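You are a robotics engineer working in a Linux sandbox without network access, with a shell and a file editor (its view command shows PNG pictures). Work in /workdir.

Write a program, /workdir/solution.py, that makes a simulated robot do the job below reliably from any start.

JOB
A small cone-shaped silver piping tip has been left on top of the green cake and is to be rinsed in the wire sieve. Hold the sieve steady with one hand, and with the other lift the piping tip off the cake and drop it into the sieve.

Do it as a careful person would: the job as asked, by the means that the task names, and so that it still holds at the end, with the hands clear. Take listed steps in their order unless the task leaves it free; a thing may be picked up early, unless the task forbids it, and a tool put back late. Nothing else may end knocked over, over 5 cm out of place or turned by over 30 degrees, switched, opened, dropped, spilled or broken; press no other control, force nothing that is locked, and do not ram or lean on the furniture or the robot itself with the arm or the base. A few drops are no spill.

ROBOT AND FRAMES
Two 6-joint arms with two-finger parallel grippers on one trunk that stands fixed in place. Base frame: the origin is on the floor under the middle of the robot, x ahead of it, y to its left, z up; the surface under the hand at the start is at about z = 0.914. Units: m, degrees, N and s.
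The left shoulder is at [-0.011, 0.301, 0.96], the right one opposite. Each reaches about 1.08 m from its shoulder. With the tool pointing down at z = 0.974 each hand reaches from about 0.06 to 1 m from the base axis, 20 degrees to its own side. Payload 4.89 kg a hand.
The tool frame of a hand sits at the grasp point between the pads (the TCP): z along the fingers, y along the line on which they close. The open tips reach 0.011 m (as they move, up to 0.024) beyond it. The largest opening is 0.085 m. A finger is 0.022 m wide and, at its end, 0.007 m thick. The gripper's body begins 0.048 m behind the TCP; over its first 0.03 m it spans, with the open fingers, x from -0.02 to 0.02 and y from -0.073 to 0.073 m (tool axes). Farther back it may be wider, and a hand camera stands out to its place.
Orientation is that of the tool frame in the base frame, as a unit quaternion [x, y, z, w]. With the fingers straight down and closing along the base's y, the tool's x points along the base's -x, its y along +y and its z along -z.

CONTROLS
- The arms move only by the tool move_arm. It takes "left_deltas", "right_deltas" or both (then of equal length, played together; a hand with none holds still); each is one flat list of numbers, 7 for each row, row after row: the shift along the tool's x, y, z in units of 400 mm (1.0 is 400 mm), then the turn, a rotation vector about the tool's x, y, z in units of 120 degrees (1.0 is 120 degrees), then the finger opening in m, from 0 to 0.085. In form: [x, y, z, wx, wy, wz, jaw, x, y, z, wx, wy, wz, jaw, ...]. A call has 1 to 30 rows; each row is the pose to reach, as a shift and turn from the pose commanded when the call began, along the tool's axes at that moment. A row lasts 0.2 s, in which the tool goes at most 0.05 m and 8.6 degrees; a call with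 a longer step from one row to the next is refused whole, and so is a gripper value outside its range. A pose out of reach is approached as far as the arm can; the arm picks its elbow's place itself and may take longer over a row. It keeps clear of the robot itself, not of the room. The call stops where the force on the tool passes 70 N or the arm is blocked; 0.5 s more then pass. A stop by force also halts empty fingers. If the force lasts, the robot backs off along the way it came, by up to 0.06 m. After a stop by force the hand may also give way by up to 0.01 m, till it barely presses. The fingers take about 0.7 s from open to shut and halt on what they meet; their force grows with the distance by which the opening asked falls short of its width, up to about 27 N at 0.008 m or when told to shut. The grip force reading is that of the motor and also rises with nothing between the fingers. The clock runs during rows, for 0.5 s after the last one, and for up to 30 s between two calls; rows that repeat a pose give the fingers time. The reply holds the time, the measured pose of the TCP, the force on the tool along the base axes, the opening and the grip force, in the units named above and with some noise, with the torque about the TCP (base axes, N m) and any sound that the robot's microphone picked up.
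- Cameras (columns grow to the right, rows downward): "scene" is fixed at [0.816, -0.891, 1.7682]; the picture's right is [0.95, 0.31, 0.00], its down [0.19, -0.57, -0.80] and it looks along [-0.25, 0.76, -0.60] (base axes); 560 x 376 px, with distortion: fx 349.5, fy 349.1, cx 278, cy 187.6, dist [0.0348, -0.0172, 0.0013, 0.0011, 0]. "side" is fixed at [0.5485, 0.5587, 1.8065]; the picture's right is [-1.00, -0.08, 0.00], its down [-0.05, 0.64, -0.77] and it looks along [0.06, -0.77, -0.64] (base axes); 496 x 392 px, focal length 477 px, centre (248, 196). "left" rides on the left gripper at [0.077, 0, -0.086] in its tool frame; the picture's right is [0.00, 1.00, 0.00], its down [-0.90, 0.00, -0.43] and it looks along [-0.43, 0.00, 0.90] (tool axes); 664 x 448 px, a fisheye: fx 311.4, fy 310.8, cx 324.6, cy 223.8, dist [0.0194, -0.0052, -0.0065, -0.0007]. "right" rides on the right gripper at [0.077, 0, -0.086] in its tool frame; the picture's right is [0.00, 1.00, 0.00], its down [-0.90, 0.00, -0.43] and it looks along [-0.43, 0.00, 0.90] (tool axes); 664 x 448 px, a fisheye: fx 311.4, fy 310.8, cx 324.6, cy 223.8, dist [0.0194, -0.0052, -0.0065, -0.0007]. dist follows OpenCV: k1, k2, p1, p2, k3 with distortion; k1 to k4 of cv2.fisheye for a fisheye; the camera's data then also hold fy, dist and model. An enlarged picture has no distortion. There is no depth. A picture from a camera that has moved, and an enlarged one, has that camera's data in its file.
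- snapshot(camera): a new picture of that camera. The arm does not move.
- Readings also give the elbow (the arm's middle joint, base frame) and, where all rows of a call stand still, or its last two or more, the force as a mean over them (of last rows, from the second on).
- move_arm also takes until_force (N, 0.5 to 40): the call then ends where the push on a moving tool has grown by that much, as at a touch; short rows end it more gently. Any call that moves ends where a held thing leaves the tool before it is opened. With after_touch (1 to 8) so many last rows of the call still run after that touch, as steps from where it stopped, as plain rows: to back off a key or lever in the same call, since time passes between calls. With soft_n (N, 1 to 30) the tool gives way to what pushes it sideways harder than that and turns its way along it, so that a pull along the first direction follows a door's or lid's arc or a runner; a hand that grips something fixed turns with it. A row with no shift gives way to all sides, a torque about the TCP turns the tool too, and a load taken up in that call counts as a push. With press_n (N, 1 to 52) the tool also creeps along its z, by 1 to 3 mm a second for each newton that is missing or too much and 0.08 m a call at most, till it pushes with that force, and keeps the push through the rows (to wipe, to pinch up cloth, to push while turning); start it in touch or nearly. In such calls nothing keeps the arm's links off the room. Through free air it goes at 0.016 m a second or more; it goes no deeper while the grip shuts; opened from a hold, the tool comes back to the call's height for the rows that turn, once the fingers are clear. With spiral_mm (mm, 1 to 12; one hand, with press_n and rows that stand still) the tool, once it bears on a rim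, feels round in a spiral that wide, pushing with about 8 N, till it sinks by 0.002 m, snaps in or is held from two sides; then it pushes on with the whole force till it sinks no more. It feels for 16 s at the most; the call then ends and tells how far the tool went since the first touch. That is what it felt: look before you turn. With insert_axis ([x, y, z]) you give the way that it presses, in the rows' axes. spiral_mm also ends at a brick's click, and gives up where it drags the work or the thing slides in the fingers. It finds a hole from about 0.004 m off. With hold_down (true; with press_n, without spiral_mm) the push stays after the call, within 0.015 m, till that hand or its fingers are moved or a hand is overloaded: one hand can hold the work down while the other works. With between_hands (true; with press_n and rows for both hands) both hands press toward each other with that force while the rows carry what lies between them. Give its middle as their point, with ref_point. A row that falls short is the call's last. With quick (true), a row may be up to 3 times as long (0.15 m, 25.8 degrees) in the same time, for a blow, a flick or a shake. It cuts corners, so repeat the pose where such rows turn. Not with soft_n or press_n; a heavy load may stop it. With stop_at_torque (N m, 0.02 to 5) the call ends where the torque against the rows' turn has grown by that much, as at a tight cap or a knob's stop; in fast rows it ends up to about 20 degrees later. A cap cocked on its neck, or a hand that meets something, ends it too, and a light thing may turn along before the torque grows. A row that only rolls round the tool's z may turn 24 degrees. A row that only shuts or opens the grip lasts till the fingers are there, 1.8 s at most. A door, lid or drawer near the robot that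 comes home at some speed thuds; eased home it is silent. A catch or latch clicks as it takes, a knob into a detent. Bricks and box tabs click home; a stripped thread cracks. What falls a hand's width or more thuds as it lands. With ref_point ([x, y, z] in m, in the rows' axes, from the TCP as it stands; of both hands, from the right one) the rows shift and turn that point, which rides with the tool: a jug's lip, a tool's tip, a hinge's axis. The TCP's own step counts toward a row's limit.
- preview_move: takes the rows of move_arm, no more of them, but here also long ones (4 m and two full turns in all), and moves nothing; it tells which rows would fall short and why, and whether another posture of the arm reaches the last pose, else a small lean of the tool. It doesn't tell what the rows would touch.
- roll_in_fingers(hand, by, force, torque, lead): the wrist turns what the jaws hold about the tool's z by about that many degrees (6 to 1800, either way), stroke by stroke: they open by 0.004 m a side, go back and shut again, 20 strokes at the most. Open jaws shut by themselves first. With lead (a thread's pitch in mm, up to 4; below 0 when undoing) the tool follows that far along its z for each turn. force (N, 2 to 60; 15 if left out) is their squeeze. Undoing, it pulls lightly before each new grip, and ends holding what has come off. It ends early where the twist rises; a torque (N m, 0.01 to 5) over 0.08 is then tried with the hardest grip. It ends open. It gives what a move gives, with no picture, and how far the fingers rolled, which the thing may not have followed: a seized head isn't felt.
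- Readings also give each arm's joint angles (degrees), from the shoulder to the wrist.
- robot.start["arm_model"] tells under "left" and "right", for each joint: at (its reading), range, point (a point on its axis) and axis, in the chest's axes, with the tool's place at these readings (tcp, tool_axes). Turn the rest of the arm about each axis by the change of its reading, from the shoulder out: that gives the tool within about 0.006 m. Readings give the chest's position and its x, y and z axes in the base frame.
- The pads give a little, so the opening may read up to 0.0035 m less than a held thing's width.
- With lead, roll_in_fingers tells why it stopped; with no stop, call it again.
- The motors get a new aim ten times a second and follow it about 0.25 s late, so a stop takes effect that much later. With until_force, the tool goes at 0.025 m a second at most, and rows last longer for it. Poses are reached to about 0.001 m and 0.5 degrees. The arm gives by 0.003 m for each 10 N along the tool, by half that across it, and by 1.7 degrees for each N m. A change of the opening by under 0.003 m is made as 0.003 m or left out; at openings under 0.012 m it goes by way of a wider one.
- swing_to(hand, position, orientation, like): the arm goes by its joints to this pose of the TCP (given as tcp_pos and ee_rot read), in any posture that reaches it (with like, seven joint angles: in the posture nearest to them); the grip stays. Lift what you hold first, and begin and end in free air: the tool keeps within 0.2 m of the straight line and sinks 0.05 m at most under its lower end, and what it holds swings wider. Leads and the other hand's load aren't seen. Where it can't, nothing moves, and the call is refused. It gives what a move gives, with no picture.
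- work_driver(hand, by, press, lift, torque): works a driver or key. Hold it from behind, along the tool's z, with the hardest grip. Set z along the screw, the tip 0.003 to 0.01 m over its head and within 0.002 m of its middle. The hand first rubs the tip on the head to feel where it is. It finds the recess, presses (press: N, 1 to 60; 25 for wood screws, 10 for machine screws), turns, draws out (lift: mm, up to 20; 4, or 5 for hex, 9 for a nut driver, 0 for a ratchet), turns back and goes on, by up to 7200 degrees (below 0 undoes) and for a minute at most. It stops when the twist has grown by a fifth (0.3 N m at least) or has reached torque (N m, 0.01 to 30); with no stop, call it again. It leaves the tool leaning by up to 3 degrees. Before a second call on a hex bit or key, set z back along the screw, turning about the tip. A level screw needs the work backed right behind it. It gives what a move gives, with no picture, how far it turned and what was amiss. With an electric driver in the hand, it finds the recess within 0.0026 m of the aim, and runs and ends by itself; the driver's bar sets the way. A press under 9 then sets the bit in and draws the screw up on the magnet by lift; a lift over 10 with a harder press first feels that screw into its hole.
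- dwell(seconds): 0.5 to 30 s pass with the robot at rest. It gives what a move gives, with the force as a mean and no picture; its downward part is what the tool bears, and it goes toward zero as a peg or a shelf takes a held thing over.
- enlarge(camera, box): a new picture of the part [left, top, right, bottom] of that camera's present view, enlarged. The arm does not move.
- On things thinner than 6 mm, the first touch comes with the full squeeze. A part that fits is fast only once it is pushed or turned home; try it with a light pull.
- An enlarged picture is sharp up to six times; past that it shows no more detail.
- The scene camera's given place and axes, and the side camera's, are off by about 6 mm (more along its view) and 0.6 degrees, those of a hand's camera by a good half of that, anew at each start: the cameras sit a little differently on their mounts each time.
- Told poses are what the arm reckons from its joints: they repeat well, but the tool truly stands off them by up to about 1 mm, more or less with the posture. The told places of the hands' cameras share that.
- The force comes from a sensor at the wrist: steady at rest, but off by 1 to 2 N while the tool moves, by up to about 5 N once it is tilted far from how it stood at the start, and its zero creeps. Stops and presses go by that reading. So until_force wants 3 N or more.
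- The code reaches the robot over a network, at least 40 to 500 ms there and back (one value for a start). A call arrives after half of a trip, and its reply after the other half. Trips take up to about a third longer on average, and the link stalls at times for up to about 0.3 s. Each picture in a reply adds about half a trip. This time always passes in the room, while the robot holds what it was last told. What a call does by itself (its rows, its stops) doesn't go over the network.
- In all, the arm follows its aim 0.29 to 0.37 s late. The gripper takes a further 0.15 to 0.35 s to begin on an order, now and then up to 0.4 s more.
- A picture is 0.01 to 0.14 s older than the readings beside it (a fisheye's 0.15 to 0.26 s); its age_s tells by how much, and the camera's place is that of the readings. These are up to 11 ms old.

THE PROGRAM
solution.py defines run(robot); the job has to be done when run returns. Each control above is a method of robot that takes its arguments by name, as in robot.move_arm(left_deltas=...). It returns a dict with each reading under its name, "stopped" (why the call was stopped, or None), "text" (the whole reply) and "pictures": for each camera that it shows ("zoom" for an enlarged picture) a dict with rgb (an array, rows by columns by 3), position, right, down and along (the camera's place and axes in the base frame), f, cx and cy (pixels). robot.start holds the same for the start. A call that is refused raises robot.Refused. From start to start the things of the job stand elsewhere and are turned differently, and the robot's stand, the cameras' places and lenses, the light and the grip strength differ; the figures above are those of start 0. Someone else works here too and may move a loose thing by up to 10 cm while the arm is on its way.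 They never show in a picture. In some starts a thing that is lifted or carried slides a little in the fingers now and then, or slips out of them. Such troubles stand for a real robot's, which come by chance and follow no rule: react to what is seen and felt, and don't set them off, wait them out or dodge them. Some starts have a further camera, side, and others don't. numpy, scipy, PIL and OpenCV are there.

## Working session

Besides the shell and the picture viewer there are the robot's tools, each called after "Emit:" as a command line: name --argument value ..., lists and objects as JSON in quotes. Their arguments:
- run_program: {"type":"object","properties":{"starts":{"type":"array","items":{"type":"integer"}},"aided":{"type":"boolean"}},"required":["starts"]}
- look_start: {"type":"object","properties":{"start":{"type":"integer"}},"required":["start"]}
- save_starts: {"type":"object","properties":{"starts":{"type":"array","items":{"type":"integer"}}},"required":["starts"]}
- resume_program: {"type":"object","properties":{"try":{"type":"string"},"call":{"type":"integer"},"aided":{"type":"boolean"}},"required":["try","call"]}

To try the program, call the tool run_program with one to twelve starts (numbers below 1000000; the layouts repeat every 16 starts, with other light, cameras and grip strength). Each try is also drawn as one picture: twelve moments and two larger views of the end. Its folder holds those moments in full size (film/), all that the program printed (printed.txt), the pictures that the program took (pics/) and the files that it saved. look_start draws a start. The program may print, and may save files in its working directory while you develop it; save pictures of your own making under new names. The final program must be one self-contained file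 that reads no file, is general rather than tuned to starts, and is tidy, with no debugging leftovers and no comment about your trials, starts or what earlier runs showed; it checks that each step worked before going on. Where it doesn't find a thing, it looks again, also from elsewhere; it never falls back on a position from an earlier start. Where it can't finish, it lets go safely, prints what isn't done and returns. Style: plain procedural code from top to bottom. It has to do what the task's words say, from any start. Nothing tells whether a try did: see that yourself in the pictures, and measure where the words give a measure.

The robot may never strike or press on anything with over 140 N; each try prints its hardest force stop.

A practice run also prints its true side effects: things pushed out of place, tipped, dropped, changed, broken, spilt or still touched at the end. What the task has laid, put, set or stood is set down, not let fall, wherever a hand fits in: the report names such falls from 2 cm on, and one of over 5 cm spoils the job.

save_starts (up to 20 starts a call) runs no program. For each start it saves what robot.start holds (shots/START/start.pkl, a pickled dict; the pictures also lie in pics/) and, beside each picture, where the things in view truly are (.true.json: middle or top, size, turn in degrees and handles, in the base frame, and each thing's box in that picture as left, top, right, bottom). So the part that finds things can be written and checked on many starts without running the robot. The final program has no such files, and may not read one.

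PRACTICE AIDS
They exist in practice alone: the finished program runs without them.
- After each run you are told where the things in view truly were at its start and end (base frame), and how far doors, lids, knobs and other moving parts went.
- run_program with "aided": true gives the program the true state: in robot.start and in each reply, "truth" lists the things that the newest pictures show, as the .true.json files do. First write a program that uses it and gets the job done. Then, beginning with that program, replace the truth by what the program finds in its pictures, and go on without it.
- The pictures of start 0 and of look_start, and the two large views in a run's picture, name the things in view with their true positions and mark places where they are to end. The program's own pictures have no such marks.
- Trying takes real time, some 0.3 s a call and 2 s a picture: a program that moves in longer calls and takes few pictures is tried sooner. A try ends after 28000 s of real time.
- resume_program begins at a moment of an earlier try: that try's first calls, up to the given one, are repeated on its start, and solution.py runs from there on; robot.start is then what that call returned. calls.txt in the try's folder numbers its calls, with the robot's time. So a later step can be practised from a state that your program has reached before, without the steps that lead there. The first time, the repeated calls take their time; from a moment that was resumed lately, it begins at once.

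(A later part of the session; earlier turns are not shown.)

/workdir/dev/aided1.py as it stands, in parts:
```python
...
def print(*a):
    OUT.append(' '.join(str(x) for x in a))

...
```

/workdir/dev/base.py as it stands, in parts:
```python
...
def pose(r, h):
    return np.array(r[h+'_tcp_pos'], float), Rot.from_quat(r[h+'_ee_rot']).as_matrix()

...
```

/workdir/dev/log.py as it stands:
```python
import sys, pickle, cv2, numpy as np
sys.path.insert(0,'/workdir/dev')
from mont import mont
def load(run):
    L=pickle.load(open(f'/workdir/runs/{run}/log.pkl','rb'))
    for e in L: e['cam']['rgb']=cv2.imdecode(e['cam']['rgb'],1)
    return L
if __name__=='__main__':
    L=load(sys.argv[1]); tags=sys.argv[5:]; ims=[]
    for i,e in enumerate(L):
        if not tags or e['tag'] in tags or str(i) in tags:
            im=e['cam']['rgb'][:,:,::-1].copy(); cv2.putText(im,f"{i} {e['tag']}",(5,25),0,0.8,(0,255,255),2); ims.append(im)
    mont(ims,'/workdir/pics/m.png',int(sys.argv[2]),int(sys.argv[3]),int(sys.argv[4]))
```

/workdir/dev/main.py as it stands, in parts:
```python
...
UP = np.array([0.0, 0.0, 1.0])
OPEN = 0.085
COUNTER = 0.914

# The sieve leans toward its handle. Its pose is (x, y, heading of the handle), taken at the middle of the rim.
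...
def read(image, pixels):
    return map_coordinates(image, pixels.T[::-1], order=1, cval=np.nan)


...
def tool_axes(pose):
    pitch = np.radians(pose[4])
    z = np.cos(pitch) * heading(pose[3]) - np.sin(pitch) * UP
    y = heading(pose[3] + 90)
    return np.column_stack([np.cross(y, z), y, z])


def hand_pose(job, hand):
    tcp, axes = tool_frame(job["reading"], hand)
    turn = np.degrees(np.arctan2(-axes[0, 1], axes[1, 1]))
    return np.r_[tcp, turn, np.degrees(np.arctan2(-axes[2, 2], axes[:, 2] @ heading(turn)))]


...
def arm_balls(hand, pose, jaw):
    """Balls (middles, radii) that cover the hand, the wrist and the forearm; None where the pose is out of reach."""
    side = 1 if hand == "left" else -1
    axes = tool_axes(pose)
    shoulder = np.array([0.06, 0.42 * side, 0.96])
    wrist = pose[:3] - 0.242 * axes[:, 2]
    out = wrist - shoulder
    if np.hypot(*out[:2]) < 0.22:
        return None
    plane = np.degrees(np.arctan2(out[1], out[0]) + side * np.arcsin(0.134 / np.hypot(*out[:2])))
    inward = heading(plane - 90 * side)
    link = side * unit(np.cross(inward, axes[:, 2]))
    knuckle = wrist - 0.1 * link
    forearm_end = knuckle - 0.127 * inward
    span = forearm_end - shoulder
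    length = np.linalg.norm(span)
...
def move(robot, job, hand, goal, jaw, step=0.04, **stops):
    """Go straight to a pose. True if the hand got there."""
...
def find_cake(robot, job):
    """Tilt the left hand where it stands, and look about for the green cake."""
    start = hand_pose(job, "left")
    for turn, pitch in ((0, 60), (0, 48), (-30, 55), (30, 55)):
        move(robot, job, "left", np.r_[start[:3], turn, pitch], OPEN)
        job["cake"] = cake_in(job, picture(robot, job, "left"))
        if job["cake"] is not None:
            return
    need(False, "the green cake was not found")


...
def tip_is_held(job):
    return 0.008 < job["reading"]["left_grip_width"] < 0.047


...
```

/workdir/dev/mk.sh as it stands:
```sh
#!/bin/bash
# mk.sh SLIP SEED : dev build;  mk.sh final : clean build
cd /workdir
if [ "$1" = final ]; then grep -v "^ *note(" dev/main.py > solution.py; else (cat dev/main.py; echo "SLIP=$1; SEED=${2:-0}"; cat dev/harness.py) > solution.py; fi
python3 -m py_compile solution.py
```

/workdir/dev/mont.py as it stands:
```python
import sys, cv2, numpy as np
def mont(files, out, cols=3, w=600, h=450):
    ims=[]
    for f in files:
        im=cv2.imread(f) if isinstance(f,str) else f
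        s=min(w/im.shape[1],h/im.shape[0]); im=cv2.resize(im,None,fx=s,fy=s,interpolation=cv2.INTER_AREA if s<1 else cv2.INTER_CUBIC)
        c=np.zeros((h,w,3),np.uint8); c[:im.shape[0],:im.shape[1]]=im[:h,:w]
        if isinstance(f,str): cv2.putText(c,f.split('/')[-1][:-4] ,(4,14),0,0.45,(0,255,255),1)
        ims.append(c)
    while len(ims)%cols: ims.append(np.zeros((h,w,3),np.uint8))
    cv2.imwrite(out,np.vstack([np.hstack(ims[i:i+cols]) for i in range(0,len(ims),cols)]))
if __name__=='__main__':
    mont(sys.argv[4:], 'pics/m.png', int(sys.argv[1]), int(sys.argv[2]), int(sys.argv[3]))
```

```bash
cd /workdir && python3 - <<'E'
import sys; sys.path.insert(0,'dev')
from log import load
import numpy as np, pickle
L=load('007_start9')
for e in L[-6:]: print(e['tag'], e['read']['left_grip_width'], e['read']['left_grasp_force'], e['read']['right_grasp_force'])
for s in range(16):
    S=pickle.load(open(f'shots/{s}/start.pkl','rb'))
    print(s,S['left_tcp_pos'],S['right_tcp_pos'],S['chest position'] if 'chest position' in S else '', list(S['pictures']))
E
cat dev/t9.py
```

```text
left:do_job/pick_tip/tip_on_cake 0.0851 0.1 41.2
zoom:pick_tip/tip_on_cake/tip_near 0.0851 0.1 41.2
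left:do_job/pick_tip/tip_on_cake 0.0851 0.1 41.9
zoom:pick_tip/tip_on_cake/tip_near 0.0851 0.1 41.9
left:run/do_job/tip_is_in_sieve 0.0851 0.2 41.7
zoom:do_job/tip_is_in_sieve/bowl_picture 0.0851 0.2 41.7
0 [0.3814, 0.0725, 1.3949] [0.3569, -0.3121, 1.3948] [0.0002, 0.0, 0.9601] ['scene', 'right', 'left', 'side']
1 [0.3603, 0.1446, 1.395] [0.3499, -0.1668, 1.4387] [0.0001, -0.0, 0.9599] ['scene', 'right', 'left', 'side']
2 [0.3817, 0.0686, 1.3958] [0.3148, -0.2269, 1.3952] [0.0001, 0.0003, 0.9599] ['scene', 'right', 'left', 'side']
3 [0.3294, 0.2058, 1.3944] [0.3605, -0.1435, 1.3951] [-0.0002, 0.0001, 0.9599] ['scene', 'right', 'left', 'side']
4 [0.3794, 0.0831, 1.3951] [0.296, -0.2505, 1.4228] [-0.0001, -0.0, 0.96] ['scene', 'right', 'left', 'side']
5 [0.3717, 0.1091, 1.3955] [0.3363, -0.194, 1.3949] [0.0001, 0.0001, 0.9601] ['scene', 'right', 'left', 'side']
6 [0.3732, 0.1058, 1.4206] [0.3476, -0.1709, 1.3946] [0.0, -0.0, 0.9601] ['scene', 'right', 'left', 'side']
7 [0.3639, 0.1339, 1.4264] [0.3535, -0.1598, 1.3951] [0.0001, -0.0002, 0.96] ['scene', 'right', 'left', 'side']
8 [0.345, 0.1777, 1.4389] [0.3792, -0.082, 1.3955] [-0.0, -0.0001, 0.9601] ['scene', 'right', 'left', 'side']
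9 [0.3585, 0.1475, 1.3941] [0.3319, -0.2011, 1.3948] [-0.0002, -0.0001, 0.96] ['scene', 'right', 'left', 'side']
10 [0.3695, 0.12, 1.3948] [0.3188, -0.2209, 1.3951] [0.0, 0.0, 0.9601] ['scene', 'right', 'left', 'side']
11 [0.3508, 0.1663, 1.4378] [0.3707, -0.1144, 1.4339] [-0.0001, 0.0001, 0.9601] ['scene', 'right', 'left', 'side']
12 [0.3847, 0.0513, 1.3949] [0.3321, -0.2008, 1.3955] [-0.0, 0.0, 0.96] ['scene', 'right', 'left', 'side']
13 [0.3739, 0.1038, 1.3953] [0.3207, -0.2176, 1.3952] [-0.0001, 0.0, 0.9599] ['scene', 'right', 'left', 'side']
14 [0.3799, 0.0777, 1.3954] [0.3381, -0.1903, 1.3947] [-0.0002, 0.0001, 0.9598] ['scene', 'right', 'left', 'side']
15 [0.357, 0.3124, 1.395] [0.3754, -0.0975, 1.425] [-0.0001, -0.0, 0.9601] ['scene', 'right', 'left', 'side']
import sys,pickle,json,time,numpy as np; sys.path.insert(0,'/workdir')
import solution as S
for i in range(16):
    s=pickle.load(open(f'shots/{i}/start.pkl','rb')); T=json.load(open(f'shots/{i}/pics/000_scene.true.json'))['things']
    job={'reading':s,'mount':{}}; t=T[0]
    sv=S.sieve_in(S.corrected(job,s['pictures']['right'],'right')); job['sieve']=sv
    tip=np.array(T[1]['centre'])*[1,1,0]+[0,0,S.CAKE_TOP]
    job['cake']=np.array([round((tip[0]+0.035-0.885)/0.05)*0.05+0.885,{0:.103,1:.153,2:.153,3:.153,4:.153,5:.103,6:.153,7:.203,8:.103,9:.153,10:.203,11:.203,12:.103,13:.153,14:.103,15:.153}[i],0])
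    g,r,w=S.sieve_grip(sv); a=S.clearance(job,'right',[S.hand_pose(job,'right'),r],.07)
    rd=dict(s); rd['right_tcp_pos']=g[:3]; rd['right_ee_rot']=S.Rotation.from_matrix(S.tool_axes(g)).as_quat(); rd['right_grip_width']=w; job['reading']=rd
    v=S.over_sieve(job); b=S.before_cake(job); t0=time.time(); p=S.tip_grip(job,(tip,None))
    print(i,round(S.neutral_greenness(s['pictures']['left']),2),'r',round(a,3),'view',S.fmt(v),round(S.clearance(job,'left',[v],.085),3),S.fmt(b),'grip',S.fmt(p[1]) if p else None,round(time.time()-t0,2))
```

```bash
cd /workdir && python3 - <<'E'
p='dev/main.py'; s=open(p).read()
def rep(a,b):
    global s
    assert s.count(a)==1,(s.count(a),a); s=s.replace(a,b)
rep('''    """Tilt the left hand where it stands, and look about for the green cake."""
    start = hand_pose(job, "left")
    for turn, pitch in ((0, 60), (0, 48), (-30, 55), (30, 55)):
        move(robot, job, "left", np.r_[start[:3], turn, pitch], OPEN)
''','''    """Tilt the left hand about its wrist, and look about for the green cake."""
    start = hand_pose(job, "left")
    wrist = start[:3] - WRIST * tool_axes(start)[:, 2]
    for turn, pitch in ((0, 65), (0, 52), (-30, 58), (30, 58)):
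        move(robot, job, "left", np.r_[wrist + WRIST * tool_axes([0, 0, 0, turn, pitch])[:, 2], turn, pitch], OPEN)
''')
rep("wrist = pose[:3] - 0.242 * axes[:, 2]","wrist = pose[:3] - WRIST * axes[:, 2]")
rep("OPEN = 0.085\n","OPEN = 0.085\nWRIST = 0.242  # from the TCP back to the wrist's bend\n")
rep("if np.hypot(*out[:2]) < 0.22:","if np.hypot(*out[:2]) < 0.18:")
rep('''    return 0.008 < job["reading"]["left_grip_width"] < 0.047''','''    return 0.008 < job["reading"]["left_grip_width"] < 0.047 and job["reading"]["left_grasp_force"] > 3''')
open(p,'w').write(s)
E
dev/mk.sh "(0.02,0.55)" 1
cat > dev/sum.py <<'E'
import sys,glob,re
for d in sorted(glob.glob(f'/workdir/runs/{sys.argv[1]}_start*'),key=lambda d:int(d.split('start')[-1])):
    L=open(d+'/out.txt').read().split('\n')
    print('==',d.split('/')[-1], open(d+'/printed.txt').read().strip()[:150])
    on=len(sys.argv)>2
    for l in L:
        if 'SLIP' in l or 'left the tool' in l: on=True
        if not on: continue
        if l.startswith('  pic'):
            t=l[l.find('tip['):] if 'tip[' in l else ''
            if t and t!=globals().get('last'): print('   T',t); last=t
        elif l.startswith(('  spot','  tip','  bowl','  grip','FORCED')) or "['" in l: print(l[:170])
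E
```

```text
(no output)
```

Emit:
run_program --starts '[15,0,1,2,3,4,5,6]' --aided true

```text
start 15: the program ran to its end; ended at 103 s after 62 calls; force stops 0; side effects: none; picture: runs/008_start15/film.png
truly, at the start (base frame, m): sieve middle [0.456, 0.065, 0.96], turned -87.0 degrees; large star piping tip middle [0.865, 0.17, 1.218], turned -111.0 degrees
truly, at the end (base frame, m): sieve middle [0.454, 0.065, 0.96], turned -88.0 degrees; large star piping tip middle [0.442, 0.097, 0.928], turned 37.0 degrees; white pearl dish middle [0.715, -0.19, 0.924], turned -90.0 degrees; pink icing comb middle [0.68, 0.05, 0.915], turned -90.0 degrees; small paint bowl middle [0.728, 0.329, 0.937], turned -90.0 degrees; blue icing smoother middle [0.685, -0.409, 0.915], turned -87.0 degrees; large gold pearl middle [0.812, -0.277, 0.925], turned -90.0 degrees; large gold pearl middle [0.802, -0.301, 0.925], turned -90.0 degrees; large gold pearl middle [0.813, -0.293, 0.925], turned -90.0 degrees; grey pearl dish middle [0.815, -0.295, 0.924], turned -90.0 degrees; large gold pearl middle [0.827, -0.287, 0.925], turned -90.0 degrees; large gold pearl middle [0.821, -0.305, 0.925], turned -90.0 degrees; green cake middle [0.885, 0.153, 1.122], turned -90.0 degrees; cake board middle [0.882, 0.151, 1.045], turned -90.0 degrees
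truly, parts that move: turntable platter turns from 0 (shut) to 360 (open) degrees: 0 at the start, 0 to 0 on the way, 0 at the end; wooden paint brush bristles turns from 0 (shut) to 55 (open) degrees: 0.3 at the start, 0.3 to 0.3 on the way, 0.3 at the end
Done: the piping tip lies in the sieve.

start 0: the program ran to its end; ended at 84 s after 59 calls; force stops 0; side effects: tip on the floor; picture: runs/008_start0/film.png
truly, at the start (base frame, m): sieve middle [0.476, -0.314, 0.96], turned -95.0 degrees; large star piping tip middle [0.819, 0.083, 1.218], turned 45.0 degrees
truly, at the end (base frame, m): sieve middle [0.475, -0.314, 0.96], turned -96.0 degrees; green cake middle [0.885, 0.103, 1.122], turned -90.0 degrees; blue icing smoother middle [0.685, -0.459, 0.915], turned -87.0 degrees; cake board middle [0.882, 0.101, 1.045], turned -90.0 degrees; turntable platter middle [0.881, 0.095, 1.037], turned to 0.1 degrees (shut 0.0, open 360.0); small gold pearl middle [0.718, -0.269, 0.922], turned -90.0 degrees; small gold pearl middle [0.712, -0.259, 0.922], turned -90.0 degrees; small gold pearl middle [0.708, -0.252, 0.922], turned -90.0 degrees; small gold pearl middle [0.727, -0.27, 0.922], turned -90.0 degrees; small gold pearl middle [0.721, -0.261, 0.922], turned -90.0 degrees; small gold pearl middle [0.716, -0.252, 0.922], turned -90.0 degrees; small gold pearl middle [0.734, -0.267, 0.922], turned -90.0 degrees; small gold pearl middle [0.729, -0.26, 0.922], turned -90.0 degrees; small gold pearl middle [0.725, -0.253, 0.922], turned -90.0 degrees; small gold pearl middle [0.716, -0.243, 0.922], turned -90.0 degrees; white pearl dish middle [0.715, -0.24, 0.924], turned -90.0 degrees
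truly, parts that move: turntable platter turns from 0 (shut) to 360 (open) degrees: 0 at the start, 0 to 0.1 on the way, 0.1 at the end
Not done: the piping tip is not known to be in the sieve, because the piping tip was not found.

start 1: the program ran to its end; ended at 135 s after 84 calls; force stops 0; side effects: none; picture: runs/008_start1/film.png
truly, at the start (base frame, m): sieve middle [0.464, -0.146, 0.96], turned -81.0 degrees; large star piping tip middle [0.859, 0.109, 1.218], turned -2.0 degrees
truly, at the end (base frame, m): sieve middle [0.463, -0.146, 0.96], turned -81.0 degrees; large star piping tip middle [0.444, -0.078, 0.94], turned -56.0 degrees; blue icing smoother middle [0.685, -0.409, 0.915], turned -87.0 degrees; small gold pearl middle [0.705, -0.214, 0.922], turned -90.0 degrees; small gold pearl middle [0.71, -0.222, 0.922], turned -90.0 degrees; small gold pearl middle [0.708, -0.202, 0.922], turned -90.0 degrees; small gold pearl middle [0.712, -0.209, 0.922], turned -90.0 degrees; small gold pearl middle [0.718, -0.219, 0.922], turned -90.0 degrees; small gold pearl middle [0.721, -0.211, 0.922], turned -90.0 degrees; small gold pearl middle [0.716, -0.202, 0.922], turned -90.0 degrees; small gold pearl middle [0.727, -0.22, 0.922], turned -90.0 degrees; small gold pearl middle [0.716, -0.193, 0.922], turned -90.0 degrees; white pearl dish middle [0.715, -0.19, 0.924], turned -90.0 degrees; small gold pearl middle [0.725, -0.203, 0.922], turned -90.0 degrees; small gold pearl middle [0.729, -0.21, 0.922], turned -90.0 degrees; small gold pearl middle [0.734, -0.217, 0.922], turned -90.0 degrees
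truly, parts that move: turntable platter turns from 0 (shut) to 360 (open) degrees: 0 at the start, 0 to 0.1 on the way, 0.1 at the end
Done: the piping tip lies in the sieve.

start 2: the program ran to its end; ended at 115 s after 82 calls; force stops 0; side effects: none; picture: runs/008_start2/film.png
truly, at the start (base frame, m): sieve middle [0.502, -0.286, 0.96], turned -80.0 degrees; large star piping tip middle [0.832, 0.174, 1.218], turned 126.0 degrees
truly, at the end (base frame, m): sieve middle [0.504, -0.285, 0.96], turned -80.0 degrees; large star piping tip middle [0.501, -0.241, 0.928], turned -143.0 degrees; blue icing smoother middle [0.685, -0.409, 0.915], turned -87.0 degrees; large gold pearl middle [0.802, -0.301, 0.925], turned -90.0 degrees; white pearl dish middle [0.715, -0.19, 0.924], turned -90.0 degrees; large gold pearl middle [0.813, -0.293, 0.925], turned -90.0 degrees; large gold pearl middle [0.821, -0.305, 0.925], turned -90.0 degrees; grey pearl dish middle [0.815, -0.295, 0.924], turned -90.0 degrees; large gold pearl middle [0.812, -0.277, 0.925], turned -90.0 degrees; large gold pearl middle [0.827, -0.287, 0.925], turned -90.0 degrees; large gold pearl middle [0.835, -0.299, 0.925], turned -90.0 degrees; ramekin middle [0.875, -0.51, 0.937], turned -90.0 degrees; large gold pearl middle [0.825, -0.273, 0.925], turned -90.0 degrees; pink icing comb middle [0.681, 0.05, 0.915], turned -89.0 degrees; pink sugar flower middle [0.938, -0.406, 0.922], turned -57.0 degrees; yellow sugar flower middle [0.95, -0.368, 0.922], turned -56.0 degrees
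truly, parts that move: turntable platter turns from 0 (shut) to 360 (open) degrees: 0 at the start, -0.1 to 0 on the way, -0.1 at the end
Done: the piping tip lies in the sieve.

start 3: the program ran to its end; ended at 81 s after 44 calls; force stops 0; side effects: none; picture: runs/008_start3/film.png
truly, at the start (base frame, m): sieve middle [0.518, 0.057, 0.96], turned 98.0 degrees; large star piping tip middle [0.84, 0.102, 1.218], turned 94.0 degrees
truly, at the end (base frame, m): sieve middle [0.518, 0.057, 0.96], turned 98.0 degrees; large star piping tip middle [0.545, 0.0, 0.928], turned 25.0 degrees; small gold pearl middle [0.708, -0.202, 0.922], turned -90.0 degrees; small gold pearl middle [0.705, -0.214, 0.922], turned -90.0 degrees; small gold pearl middle [0.712, -0.209, 0.922], turned -90.0 degrees; small gold pearl middle [0.716, -0.193, 0.922], turned -90.0 degrees; white pearl dish middle [0.715, -0.19, 0.924], turned -90.0 degrees; small gold pearl middle [0.71, -0.222, 0.922], turned -90.0 degrees; small gold pearl middle [0.716, -0.202, 0.922], turned -90.0 degrees; small gold pearl middle [0.721, -0.211, 0.922], turned -90.0 degrees; small gold pearl middle [0.718, -0.219, 0.922], turned -90.0 degrees; small gold pearl middle [0.726, -0.19, 0.922], turned -90.0 degrees; small gold pearl middle [0.725, -0.203, 0.922], turned -90.0 degrees; small gold pearl middle [0.731, -0.197, 0.922], turned -90.0 degrees; small gold pearl middle [0.729, -0.21, 0.922], turned -90.0 degrees; small gold pearl middle [0.727, -0.22, 0.922], turned -90.0 degrees
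truly, parts that move: turntable platter turns from 0 (shut) to 360 (open) degrees: 0 at the start, -0.1 to 0 on the way, -0.1 at the end
Done: the piping tip lies in the sieve.

start 4: the program ran to its end; ended at 145 s after 96 calls; force stops 0; side effects: none; picture: runs/008_start4/film.png
truly, at the start (base frame, m): sieve middle [0.426, -0.234, 0.96], turned 107.0 degrees; large star piping tip middle [0.765, 0.161, 1.218], turned -115.0 degrees
truly, at the end (base frame, m): sieve middle [0.428, -0.233, 0.96], turned 107.0 degrees; large star piping tip middle [0.454, -0.278, 0.926], turned 33.0 degrees; blue icing smoother middle [0.635, -0.409, 0.915], turned -87.0 degrees; large gold pearl middle [0.752, -0.301, 0.925], turned -90.0 degrees; white pearl dish middle [0.665, -0.19, 0.924], turned -90.0 degrees; large gold pearl middle [0.763, -0.292, 0.925], turned -90.0 degrees; large gold pearl middle [0.772, -0.305, 0.925], turned -90.0 degrees; grey pearl dish middle [0.765, -0.295, 0.924], turned -90.0 degrees; large gold pearl middle [0.762, -0.277, 0.925], turned -90.0 degrees; large gold pearl middle [0.777, -0.287, 0.925], turned -90.0 degrees; large gold pearl middle [0.785, -0.299, 0.925], turned -90.0 degrees; large gold pearl middle [0.775, -0.272, 0.925], turned -90.0 degrees; ramekin middle [0.825, -0.51, 0.937], turned -90.0 degrees; pink sugar flower middle [0.888, -0.406, 0.922], turned -57.0 degrees; pink icing comb middle [0.63, 0.05, 0.915], turned -90.0 degrees
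truly, parts that move: turntable platter turns from 0 (shut) to 360 (open) degrees: 0 at the start, 0 to 0 on the way, 0 at the end
Done: the piping tip lies in the sieve.

start 5: the program ran to its end; ended at 99 s after 59 calls; force stops 0; side effects: none; picture: runs/008_start5/film.png
truly, at the start (base frame, m): sieve middle [0.469, -0.136, 0.96], turned 89.0 degrees; large star piping tip middle [0.815, 0.08, 1.218], turned 19.0 degrees
truly, at the end (base frame, m): sieve middle [0.501, -0.03, 0.953], turned 91.0 degrees; large star piping tip middle [0.815, 0.08, 1.218], turned 19.0 degrees; small gold pearl middle [0.655, -0.264, 0.922], turned -90.0 degrees; small gold pearl middle [0.658, -0.252, 0.922], turned -90.0 degrees; small gold pearl middle [0.66, -0.272, 0.922], turned -90.0 degrees; small gold pearl middle [0.662, -0.259, 0.922], turned -90.0 degrees; small gold pearl middle [0.666, -0.243, 0.922], turned -90.0 degrees; small gold pearl middle [0.666, -0.252, 0.922], turned -90.0 degrees; white pearl dish middle [0.665, -0.24, 0.924], turned -90.0 degrees; small gold pearl middle [0.668, -0.269, 0.922], turned -90.0 degrees; small gold pearl middle [0.671, -0.261, 0.922], turned -90.0 degrees; small gold pearl middle [0.675, -0.253, 0.922], turned -90.0 degrees; small gold pearl middle [0.676, -0.24, 0.922], turned -90.0 degrees; small gold pearl middle [0.677, -0.27, 0.922], turned -90.0 degrees; small gold pearl middle [0.679, -0.26, 0.922], turned -90.0 degrees; small gold pearl middle [0.681, -0.247, 0.922], turned -90.0 degrees
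truly, parts that move: turntable platter turns from 0 (shut) to 360 (open) degrees: 0 at the start, 0 to 0 on the way, 0 at the end
Not done: the piping tip is not known to be in the sieve, because the sieve could not be taken hold of.

start 6: the program ran to its end; ended at 113 s after 68 calls; force stops 0; side effects: none; picture: runs/008_start6/film.png
truly, at the start (base frame, m): sieve middle [0.533, -0.063, 0.96], turned 87.0 degrees; large star piping tip middle [0.832, 0.178, 1.218], turned 93.0 degrees
truly, at the end (base frame, m): sieve middle [0.535, -0.063, 0.96], turned 87.0 degrees; large star piping tip middle [0.552, -0.119, 0.926], turned 179.0 degrees; small gold pearl middle [0.705, -0.214, 0.922], turned -90.0 degrees; small gold pearl middle [0.71, -0.222, 0.922], turned -90.0 degrees; small gold pearl middle [0.708, -0.202, 0.922], turned -90.0 degrees; small gold pearl middle [0.712, -0.209, 0.922], turned -90.0 degrees; blue icing smoother middle [0.685, -0.409, 0.915], turned -87.0 degrees; small gold pearl middle [0.718, -0.219, 0.922], turned -90.0 degrees; small gold pearl middle [0.716, -0.202, 0.922], turned -90.0 degrees; small gold pearl middle [0.721, -0.211, 0.922], turned -90.0 degrees; small gold pearl middle [0.727, -0.22, 0.922], turned -90.0 degrees; small gold pearl middle [0.716, -0.193, 0.922], turned -90.0 degrees; white pearl dish middle [0.715, -0.19, 0.924], turned -90.0 degrees; small gold pearl middle [0.725, -0.203, 0.922], turned -90.0 degrees; small gold pearl middle [0.729, -0.21, 0.922], turned -90.0 degrees; small gold pearl middle [0.734, -0.217, 0.922], turned -90.0 degrees
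truly, parts that move: turntable platter turns from 0 (shut) to 360 (open) degrees: 0 at the start, -0.2 to 0 on the way, -0.2 at the end; wide black brush bristles turns from 0 (shut) to 55 (open) degrees: 0.4 at the start, 0.4 to 0.4 on the way, 0.4 at the end; wooden paint brush bristles turns from 0 (shut) to 55 (open) degrees: 0.3 at the start, 0.3 to 0.3 on the way, 0.3 at the end; fine red brush bristles turns from 0 (shut) to 55 (open) degrees: 0.3 at the start, 0.3 to 0.3 on the way, 0.3 at the end
Done: the piping tip lies in the sieve.
```

```bash
cd /workdir && python3 dev/sum.py 008; cut -c1-220 runs/008_start5/out.txt | head -60
```

```text
== 008_start0 Not done: the piping tip is not known to be in the sieve, because the piping tip was not found.
FORCED SLIP at [0.6734, 0.0263, 1.2166]
   T tip[0.108, -0.378, 0.01]y46.0t98
  bowl 0
  spot left [0.3308 -0.234 0.914] 40.51
  spot left [1.993 1.484 0.914] 4102
  spot left [1.998 1.259 0.914] 2743
  spot left [1.752 0.9689 0.914] 1550
  spot left [342.2 359.4 5.47] 1.344e+08
  spot left [5.527 1.72 0.914] 1.317e+04
  spot left [3.586 0.1809 0.914] 3583
  spot left [4.003 0.9767 0.914] 4718
  spot left [337 362.7 36.86] 7.609e+07
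  spot left [3.24 0.558 0.914] 2255
  spot left [7.75 7.585 0.914] 1.801e+04
  spot left [1.199 0.4382 0.914] 110.5
  spot left [11.82 11.86 0.914] 2.481e+04
  spot left [3.557 0.096 0.914] 904.2
  spot left [4.262 1.136 0.914] 1453
  spot left [339.2 361.5 24.92] 2.283e+07
  spot side [0.0719 -0.2997 0.914] 69.55
  tip [0.3084 -0.224 0.914] None 0.1492 [0.3525 -0.2395 0.914] 75.5 0.3651
== 008_start1 Done: the piping tip lies in the sieve.
FORCED SLIP at [0.7938, 0.1407, 1.244]
   T tip[0.887, 0.14, 1.218]y-1.0t0
  bowl 0
  spot left [0.5066 -0.2668 0.914] 50.85
  spot left [0.5012 -0.2402 0.914] 21.83
  spot scene [0.8901 0.138 1.197] 1415
  spot left [0.877 0.146 1.197] 691.7
  spot side [0.8933 0.1462 1.197] 306
  tip [0.8833 0.1435 1.197] None 0.7832
  grip [0.8811 0.1435 1.226 0 45] 0.055
  tip [0.8852 0.1408 1.197] None 0.6051 [0.8907 0.1431 1.197] 1.5 0.4013
  grip [0.883 0.1408 1.226 0 45] 0.055
   T tip[0.444, -0.079, 0.94]y-56.0t6
  bowl 763
== 008_start2 Done: the piping tip lies in the sieve.
FORCED SLIP at [0.6129, -0.0676, 1.1576]
   T tip[0.616, -0.001, 0.924]y-152.0t98
  bowl 0
  spot left [0.6129 -0.0098 0.914] 1033
  spot left [0.7139 -0.2208 0.914] 20.43
  spot scene [0.6236 -0.0077 0.914] 975.8
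  spot left [0.6234 0.0049 0.914] 1208
  spot side [0.6231 0.0007 0.914] 1094
  tip [0.6144 0.0062 0.914] None 0.2664 [0.6169 -0.0185 0.914] 112.5 0.3416
  tip [0.6135 0.006 0.914] None 0.2668 [0.6153 -0.0038 0.914] 114 0.5092
  grip [0.6153 -0.0038 0.9429 -66 85] 0.05
  tip [0.6177 0.013 0.914] None 0.3244 [0.6206 0.0055 0.914] -70.5 0.438
  grip [0.6206 0.0055 0.9429 -70.5 85] 0.05
  grip [0.6206 0.0055 0.9429 -70.5 85] 0.05
  tip [0.619 0.0103 0.914] None 0.403 [0.6247 0.0011 0.914] 134 0.4265
  grip [0.6247 0.0011 0.9429 -46 85] 0.05
  grip [0.6247 0.0011 0.9429 -46 85] 0.05
  tip [0.6094 0.0217 0.914] None 0.2607 [0.6222 0.0063 0.914] 134 0.4311
  grip [0.6222 0.0063 0.9429 -46 85] 0.05
   T tip[0.501, -0.241, 0.928]y-143.0t98
  bowl 1186
== 008_start3 Done: the piping tip lies in the sieve.
FORCED SLIP at [0.5247, 0.0049, 1.0065]
   T tip[0.545, 0.0, 0.928]y25.0t92
  bowl 1042
== 008_start4 Done: the piping tip lies in the sieve.
FORCED SLIP at [0.5439, -0.0983, 1.1511]
   T tip[0.489, -0.122, 0.924]y55.0t98
  bowl 0
  spot left [0.476 -0.132 0.914] 1196
  spot left [0.445 -0.1881 0.914] 24.1
  spot left [0.4008 -0.1536 0.914] 21.17
  spot scene [0.4964 -0.1125 0.914] 836.9
  spot scene [0.1492 0.0512 0.914] 290.3
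  spot left [0.4752 0.8324 0.914] 3827
  spot left [0.4844 -0.1156 0.914] 765.7
  spot left [297.9 398 6.888] 2.901e+08
  spot left [0.4873 -0.1345 0.914] 146
  spot left [2.532 3.903 0.914] 7547
  spot left [5.311 7.767 0.914] 3.218e+04
  spot left [318.6 380.7 29.67] 7.635e+07
  spot left [8.915 12.75 0.914] 6.67e+04
  spot left [3.452 5.178 0.914] 5721
  spot left [0.3849 0.6495 0.914] 73.22
  spot left [0.3804 0.636 0.914] 61.18
  spot left [4.103 6.072 0.914] 4531
  spot left [324.6 374.9 37.17] 2.291e+07
  spot side [0.4914 -0.1245 0.914] 1063
  tip [0.4839 -0.115 0.914] None 0.2743 [0.4863 -0.1173 0.914] 46 0.502
  grip [0.4863 -0.1173 0.9429 46 85] 0.05
  tip [0.483 -0.1217 0.914] None 0.421 [0.4982 -0.1221 0.914] 43 0.3316
  grip [0.483 -0.1217 0.9429 0 85] 0.055
  grip [0.483 -0.1217 0.9429 0 85] 0.055
  tip [0.4811 -0.1189 0.914] None 0.3094 [0.4819 -0.1246 0.914] 43 0.5884
  grip [0.4819 -0.1246 0.9429 43 85] 0.05
  grip [0.4819 -0.1246 0.9429 43 85] 0.05
  tip [0.4953 -0.1246 0.914] None 0.3653 [0.4809 -0.1265 0.914] 41.5 0.4781
  grip [0.4809 -0.1265 0.9429 41.5 85] 0.05
   T tip[0.454, -0.278, 0.927]y33.0t91
  bowl 818.7
== 008_start5 Not done: the piping tip is not known to be in the sieve, because the sieve could not be taken hold of.
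== 008_start6 Done: the piping tip lies in the sieve.
FORCED SLIP at [0.7131, 0.1783, 1.2458]
   T tip[0.56, 0.205, 0.924]y80.0t98
  bowl 0
  spot left [0.5528 0.1943 0.914] 1362
  spot left [0.5629 0.0908 0.914] 62.59
  spot left [0.8664 -0.5141 0.914] 60.63
  spot scene [0.5569 0.1969 0.914] 1164
  spot left [0.5567 0.2041 0.914] 1660
  spot side [0.5536 0.1854 0.914] 1209
  tip [0.5578 0.1998 0.914] None 0.4419 [0.5542 0.211 0.914] -17 0.4736
  grip [0.5542 0.211 0.9429 -17 85] 0.05
  tip [0.5488 0.2121 0.914] None 0.391 [0.5519 0.2102 0.914] -11 0.4566
  grip [0.5519 0.2102 0.9429 -11 85] 0.05
   T tip[0.547, -0.119, 0.927]y15.0t92
  bowl 1049
== 008_start15 Done: the piping tip lies in the sieve.
FORCED SLIP at [0.4536, 0.1184, 1.0703]
   T tip[0.442, 0.097, 0.929]y40.0t91
  bowl 1382
  pic 0 right:run/do_job/find_sieve eve[0.469, -0.136, 0.96]y89.0t0 tip[0.815, 0.08, 1.218]y19.0t0
  sieve [0.4675 -0.1985 89.5] 0.5311
4.0 l find_cake [0.474, 0.1092, 1.4182] w0.0853 
  pic 1 left:run/do_job/find_cake eve[0.469, -0.136, 0.96]y89.0t0 tip[0.815, 0.08, 1.218]y19.0t0
  cake [0.8306 0.0989 0] 0.9381
  travel right [0.4661 -0.3623 1.091 89.5 45] 0.02 0 0.02
9.7 r <genexpr> [0.4664, -0.362, 1.0913] w0.0705 
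  travel left [0.473 -0.1385 1.177 -0.5 90] 0.02 0 0.02
13.1 l <genexpr> [0.4735, -0.1382, 1.177] w0.0853 
  pic 2 left:do_job/hold_sieve/look_at_sieve eve[0.469, -0.136, 0.96]y89.0t0 tip[0.815, 0.08, 1.218]y19.0t0
  pic 3 zoom:do_job/hold_sieve/look_at_sieve eve[0.469, -0.136, 0.96]y89.0t0 tip[0.815, 0.08, 1.218]y19.0t0
  sieve [0.467 -0.1995 89.75] 0.6218
17.7 r hold_sieve [0.4659, -0.3129, 1.0118] w0.0705 
  pic 4 left:do_job/hold_sieve/look_at_sieve eve[0.501, -0.03, 0.953]y91.0t15 tip[0.815, 0.08, 1.218]y19.0t0
  pic 5 zoom:do_job/hold_sieve/look_at_sieve eve[0.501, -0.03, 0.953]y91.0t15 tip[0.815, 0.08, 1.218]y19.0t0
  sieve [0.505 -0.084 99.25] 0.2636
21.4 r let_go_of_sieve [0.4659, -0.313, 1.0118] w0.0705 
23.8 r let_go_of_sieve [0.4669, -0.3638, 1.0914] w0.0705 
  travel left [0.5003 -0.024 1.177 9.25 90] 0.02 0 0.02
25.9 l <genexpr> [0.5012, -0.0238, 1.1774] w0.0853 
  pic 6 left:do_job/hold_sieve/look_at_sieve eve[0.501, -0.03, 0.953]y91.0t15 tip[0.815, 0.08, 1.218]y19.0t0
  pic 7 zoom:do_job/hold_sieve/look_at_sieve eve[0.501, -0.03, 0.953]y91.0t15 tip[0.815, 0.08, 1.218]y19.0t0
  sieve [0.501 -0.0895 94.25] 0.3685
  travel right [0.5131 -0.2528 1.091 94.25 45] 0.02 0 0.02
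30.1 r <genexpr> [0.5122, -0.2529, 1.0918] w0.0705 
  pic 8 left:do_job/hold_sieve/look_at_sieve eve[0.501, -0.03, 0.953]y91.0t15 tip[0.815, 0.08, 1.218]y19.0t0
  pic 9 zoom:do_job/hold_sieve/look_at_sieve eve[0.501, -0.03, 0.953]y91.0t15 tip[0.815, 0.08, 1.218]y19.0t0
  sieve [0.501 -0.0895 94.25] 0.3544
34.6 r hold_sieve [0.5101, -0.2031, 1.0119] w0.0705 
  pic 10 left:do_job/hold_sieve/look_at_sieve eve[0.501, -0.03, 0.953]y91.0t15 tip[0.815, 0.08, 1.218]y19.0t0
  pic 11 zoom:do_job/hold_sieve/look_at_sieve eve[0.501, -0.03, 0.953]y91.0t15 tip[0.815, 0.08, 1.218]y19.0t0
  sieve [0.501 -0.0895 94.25] 0.3583
39.1 r hold_sieve [0.5097, -0.2028, 1.0112] w0.0 
41.5 r let_go_of_sieve [0.5097, -0.2028, 1.0112] w0.0705 
43.9 r let_go_of_sieve [0.5134, -0.2531, 1.0913] w0.0705 
  pic 12 left:do_job/hold_sieve/look_at_sieve eve[0.501, -0.03, 0.953]y91.0t15 tip[0.815, 0.08, 1.218]y19.0t0
  pic 13 zoom:do_job/hold_sieve/look_at_sieve eve[0.501, -0.03, 0.953]y91.0t15 tip[0.815, 0.08, 1.218]y19.0t0
  sieve [0.501 -0.0895 94.25] 0.3634
  travel right [0.5131 -0.2528 1.091 94.25 45] 0.02 0 0.02
47.8 r <genexpr> [0.5132, -0.2528, 1.092] w0.0705 
  pic 14 left:do_job/hold_sieve/look_at_sieve eve[0.501, -0.03, 0.953]y91.0t15 tip[0.815, 0.08, 1.218]y19.0t0
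  pic 15 zoom:do_job/hold_sieve/look_at_sieve eve[0.501, -0.03, 0.953]y91.0t15 tip[0.815, 0.08, 1.218]y19.0t0
  sieve [0.501 -0.0895 94.25] 0.3607
52.2 r hold_sieve [0.5094, -0.2031, 1.0118] w0.0705 
  pic 16 left:do_job/hold_sieve/look_at_sieve eve[0.501, -0.03, 0.953]y91.0t15 tip[0.815, 0.08, 1.218]y19.0t0
  pic 17 zoom:do_job/hold_sieve/look_at_sieve eve[0.501, -0.03, 0.953]y91.0t15 tip[0.815, 0.08, 1.218]y19.0t0
  sieve [0.501 -0.0895 94.5] 0.3587
57.0 r hold_sieve [0.5094, -0.2031, 1.0119] w0.0 
59.4 r let_go_of_sieve [0.5094, -0.2031, 1.0119] w0.0705 
61.7 r let_go_of_sieve [0.5125, -0.2525, 1.0908] w0.0705 
  pic 18 left:do_job/hold_sieve/look_at_sieve eve[0.501, -0.03, 0.953]y91.0t15 tip[0.815, 0.08, 1.218]y19.0t0
  pic 19 zoom:do_job/hold_sieve/look_at_sieve eve[0.501, -0.03, 0.953]y91.0t15 tip[0.815, 0.08, 1.218]y19.0t0
  sieve [0.501 -0.0895 94.25] 0.3649
  travel right [0.5131 -0.2528 1.091 94.25 45] 0.02 0 0.02
65.5 r <genexpr> [0.5136, -0.2523, 1.0919] w0.0705 
  pic 20 left:do_job/hold_sieve/look_at_sieve eve[0.501, -0.03, 0.953]y91.0t15 tip[0.815, 0.08, 1.218]y19.0t0
  pic 21 zoom:do_job/hold_sieve/look_at_sieve eve[0.501, -0.03, 0.953]y91.0t15 tip[0.815, 0.08, 1.218]y19.0t0
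  sieve [0.501 -0.0895 94.25] 0.3595
69.9 r hold_sieve [0.5096, -0.2027, 1.0115] w0.0705 
  pic 22 left:do_job/hold_sieve/look_at_sieve eve[0.501, -0.03, 0.953]y91.0t15 tip[0.815, 0.08, 1.218]y19.0t0
```

View /workdir/runs/008_start5/film.png

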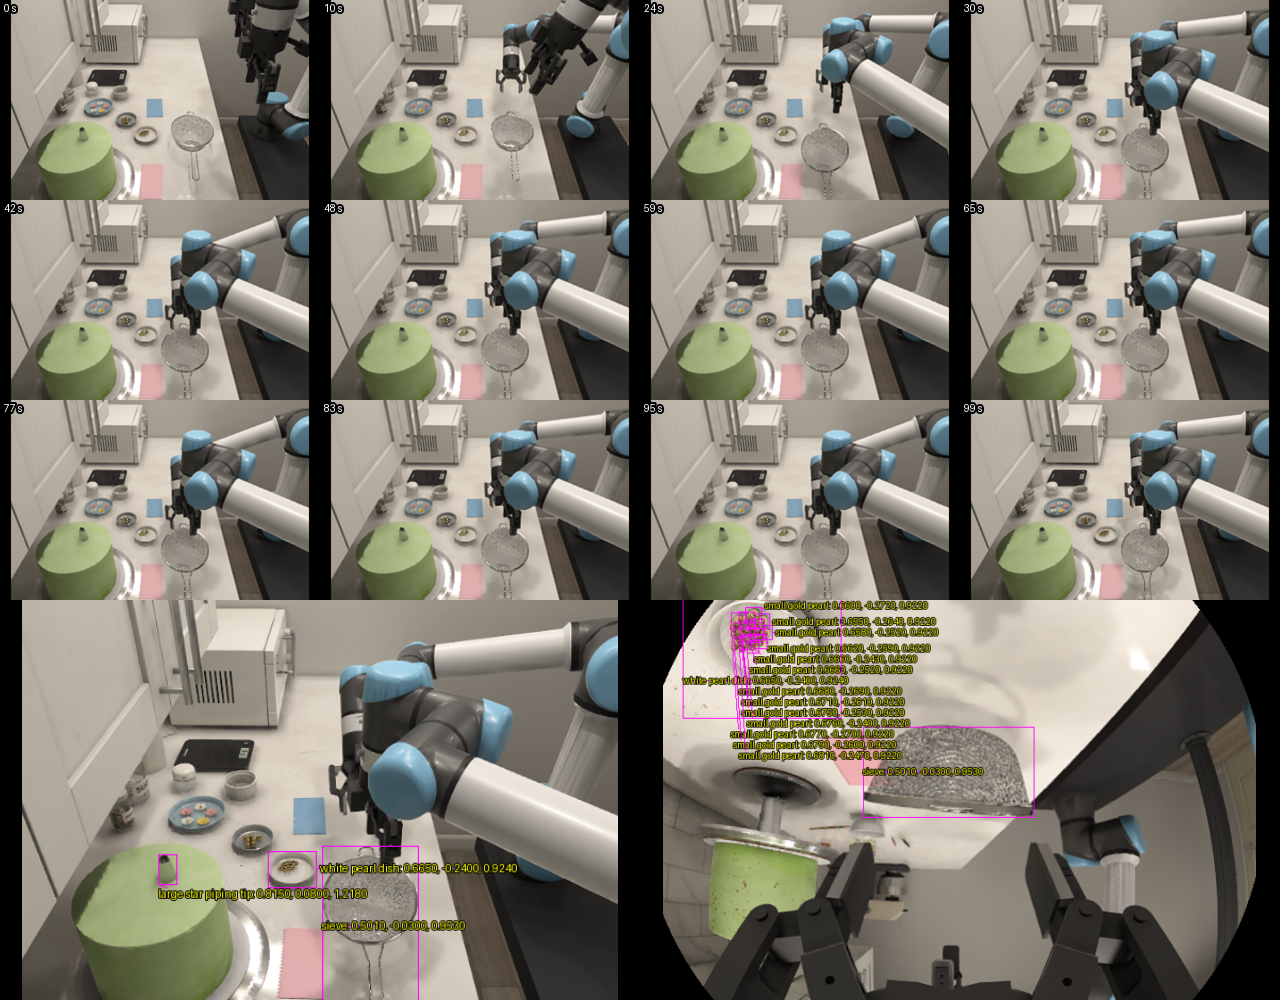

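```bash
cd /workdir && python3 - <<'E'
import sys; sys.path.insert(0,'dev')
from log import load
from mont import mont
import cv2, numpy as np
ims=[]
L=load('008_start5')
for i in (4,5,9,11): ims.append(L[i]['cam']['rgb'][:,:,::-1].copy())
print(L[9]['truth']['sieve'], L[2]['truth']['sieve'])
for r in (2,4,6):
    L=load(f'008_start{r}')
    z=[(i,e) for i,e in enumerate(L) if e['tag'].startswith('zoom') and 'tip_near' in e['tag'] and e['truth'].get('large star piping tip',{}).get('centre',[0,0,2])[2]<1]
    print(r,[(i,e['cam']['rgb'].shape) for i,e in z], z[0][1]['truth']['large star piping tip'])
    for i,e in z[:3] if r!=6 else z[:2]: ims.append(e['cam']['rgb'][:,:,::-1].copy())
mont(ims,'pics/m.png',4,360,330)
E
```

```text
{'name': 'sieve', 'centre': [0.501, -0.03, 0.953], 'size': [0.347, 0.17, 0.093], 'yaw': 91.0, 'tilt': 15, 'foot_top_z': [0.857, 1.049], 'handles': [[0.5, 0.079, 0.94]]} {'name': 'sieve', 'centre': [0.469, -0.136, 0.96], 'size': [0.347, 0.17, 0.093], 'yaw': 89.0, 'tilt': 0, 'foot_top_z': [0.914, 1.007], 'handles': [[0.47, -0.028, 0.975]]}
2 [(27, (664, 664, 3)), (29, (664, 664, 3)), (31, (664, 664, 3)), (33, (664, 664, 3)), (35, (664, 664, 3))] {'name': 'large star piping tip', 'centre': [0.616, -0.001, 0.924], 'size': [0.025, 0.025, 0.042], 'yaw': -152.0, 'tilt': 98, 'foot_top_z': [0.907, 0.94]}
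4 [(35, (664, 664, 3)), (37, (664, 664, 3)), (39, (664, 664, 3)), (41, (664, 664, 3))] {'name': 'large star piping tip', 'centre': [0.489, -0.122, 0.924], 'size': [0.025, 0.025, 0.042], 'yaw': 55.0, 'tilt': 98, 'foot_top_z': [0.908, 0.939]}
6 [(25, (664, 664, 3)), (27, (664, 664, 3))] {'name': 'large star piping tip', 'centre': [0.56, 0.205, 0.924], 'size': [0.025, 0.025, 0.042], 'yaw': 80.0, 'tilt': 98, 'foot_top_z': [0.906, 0.941]}
```

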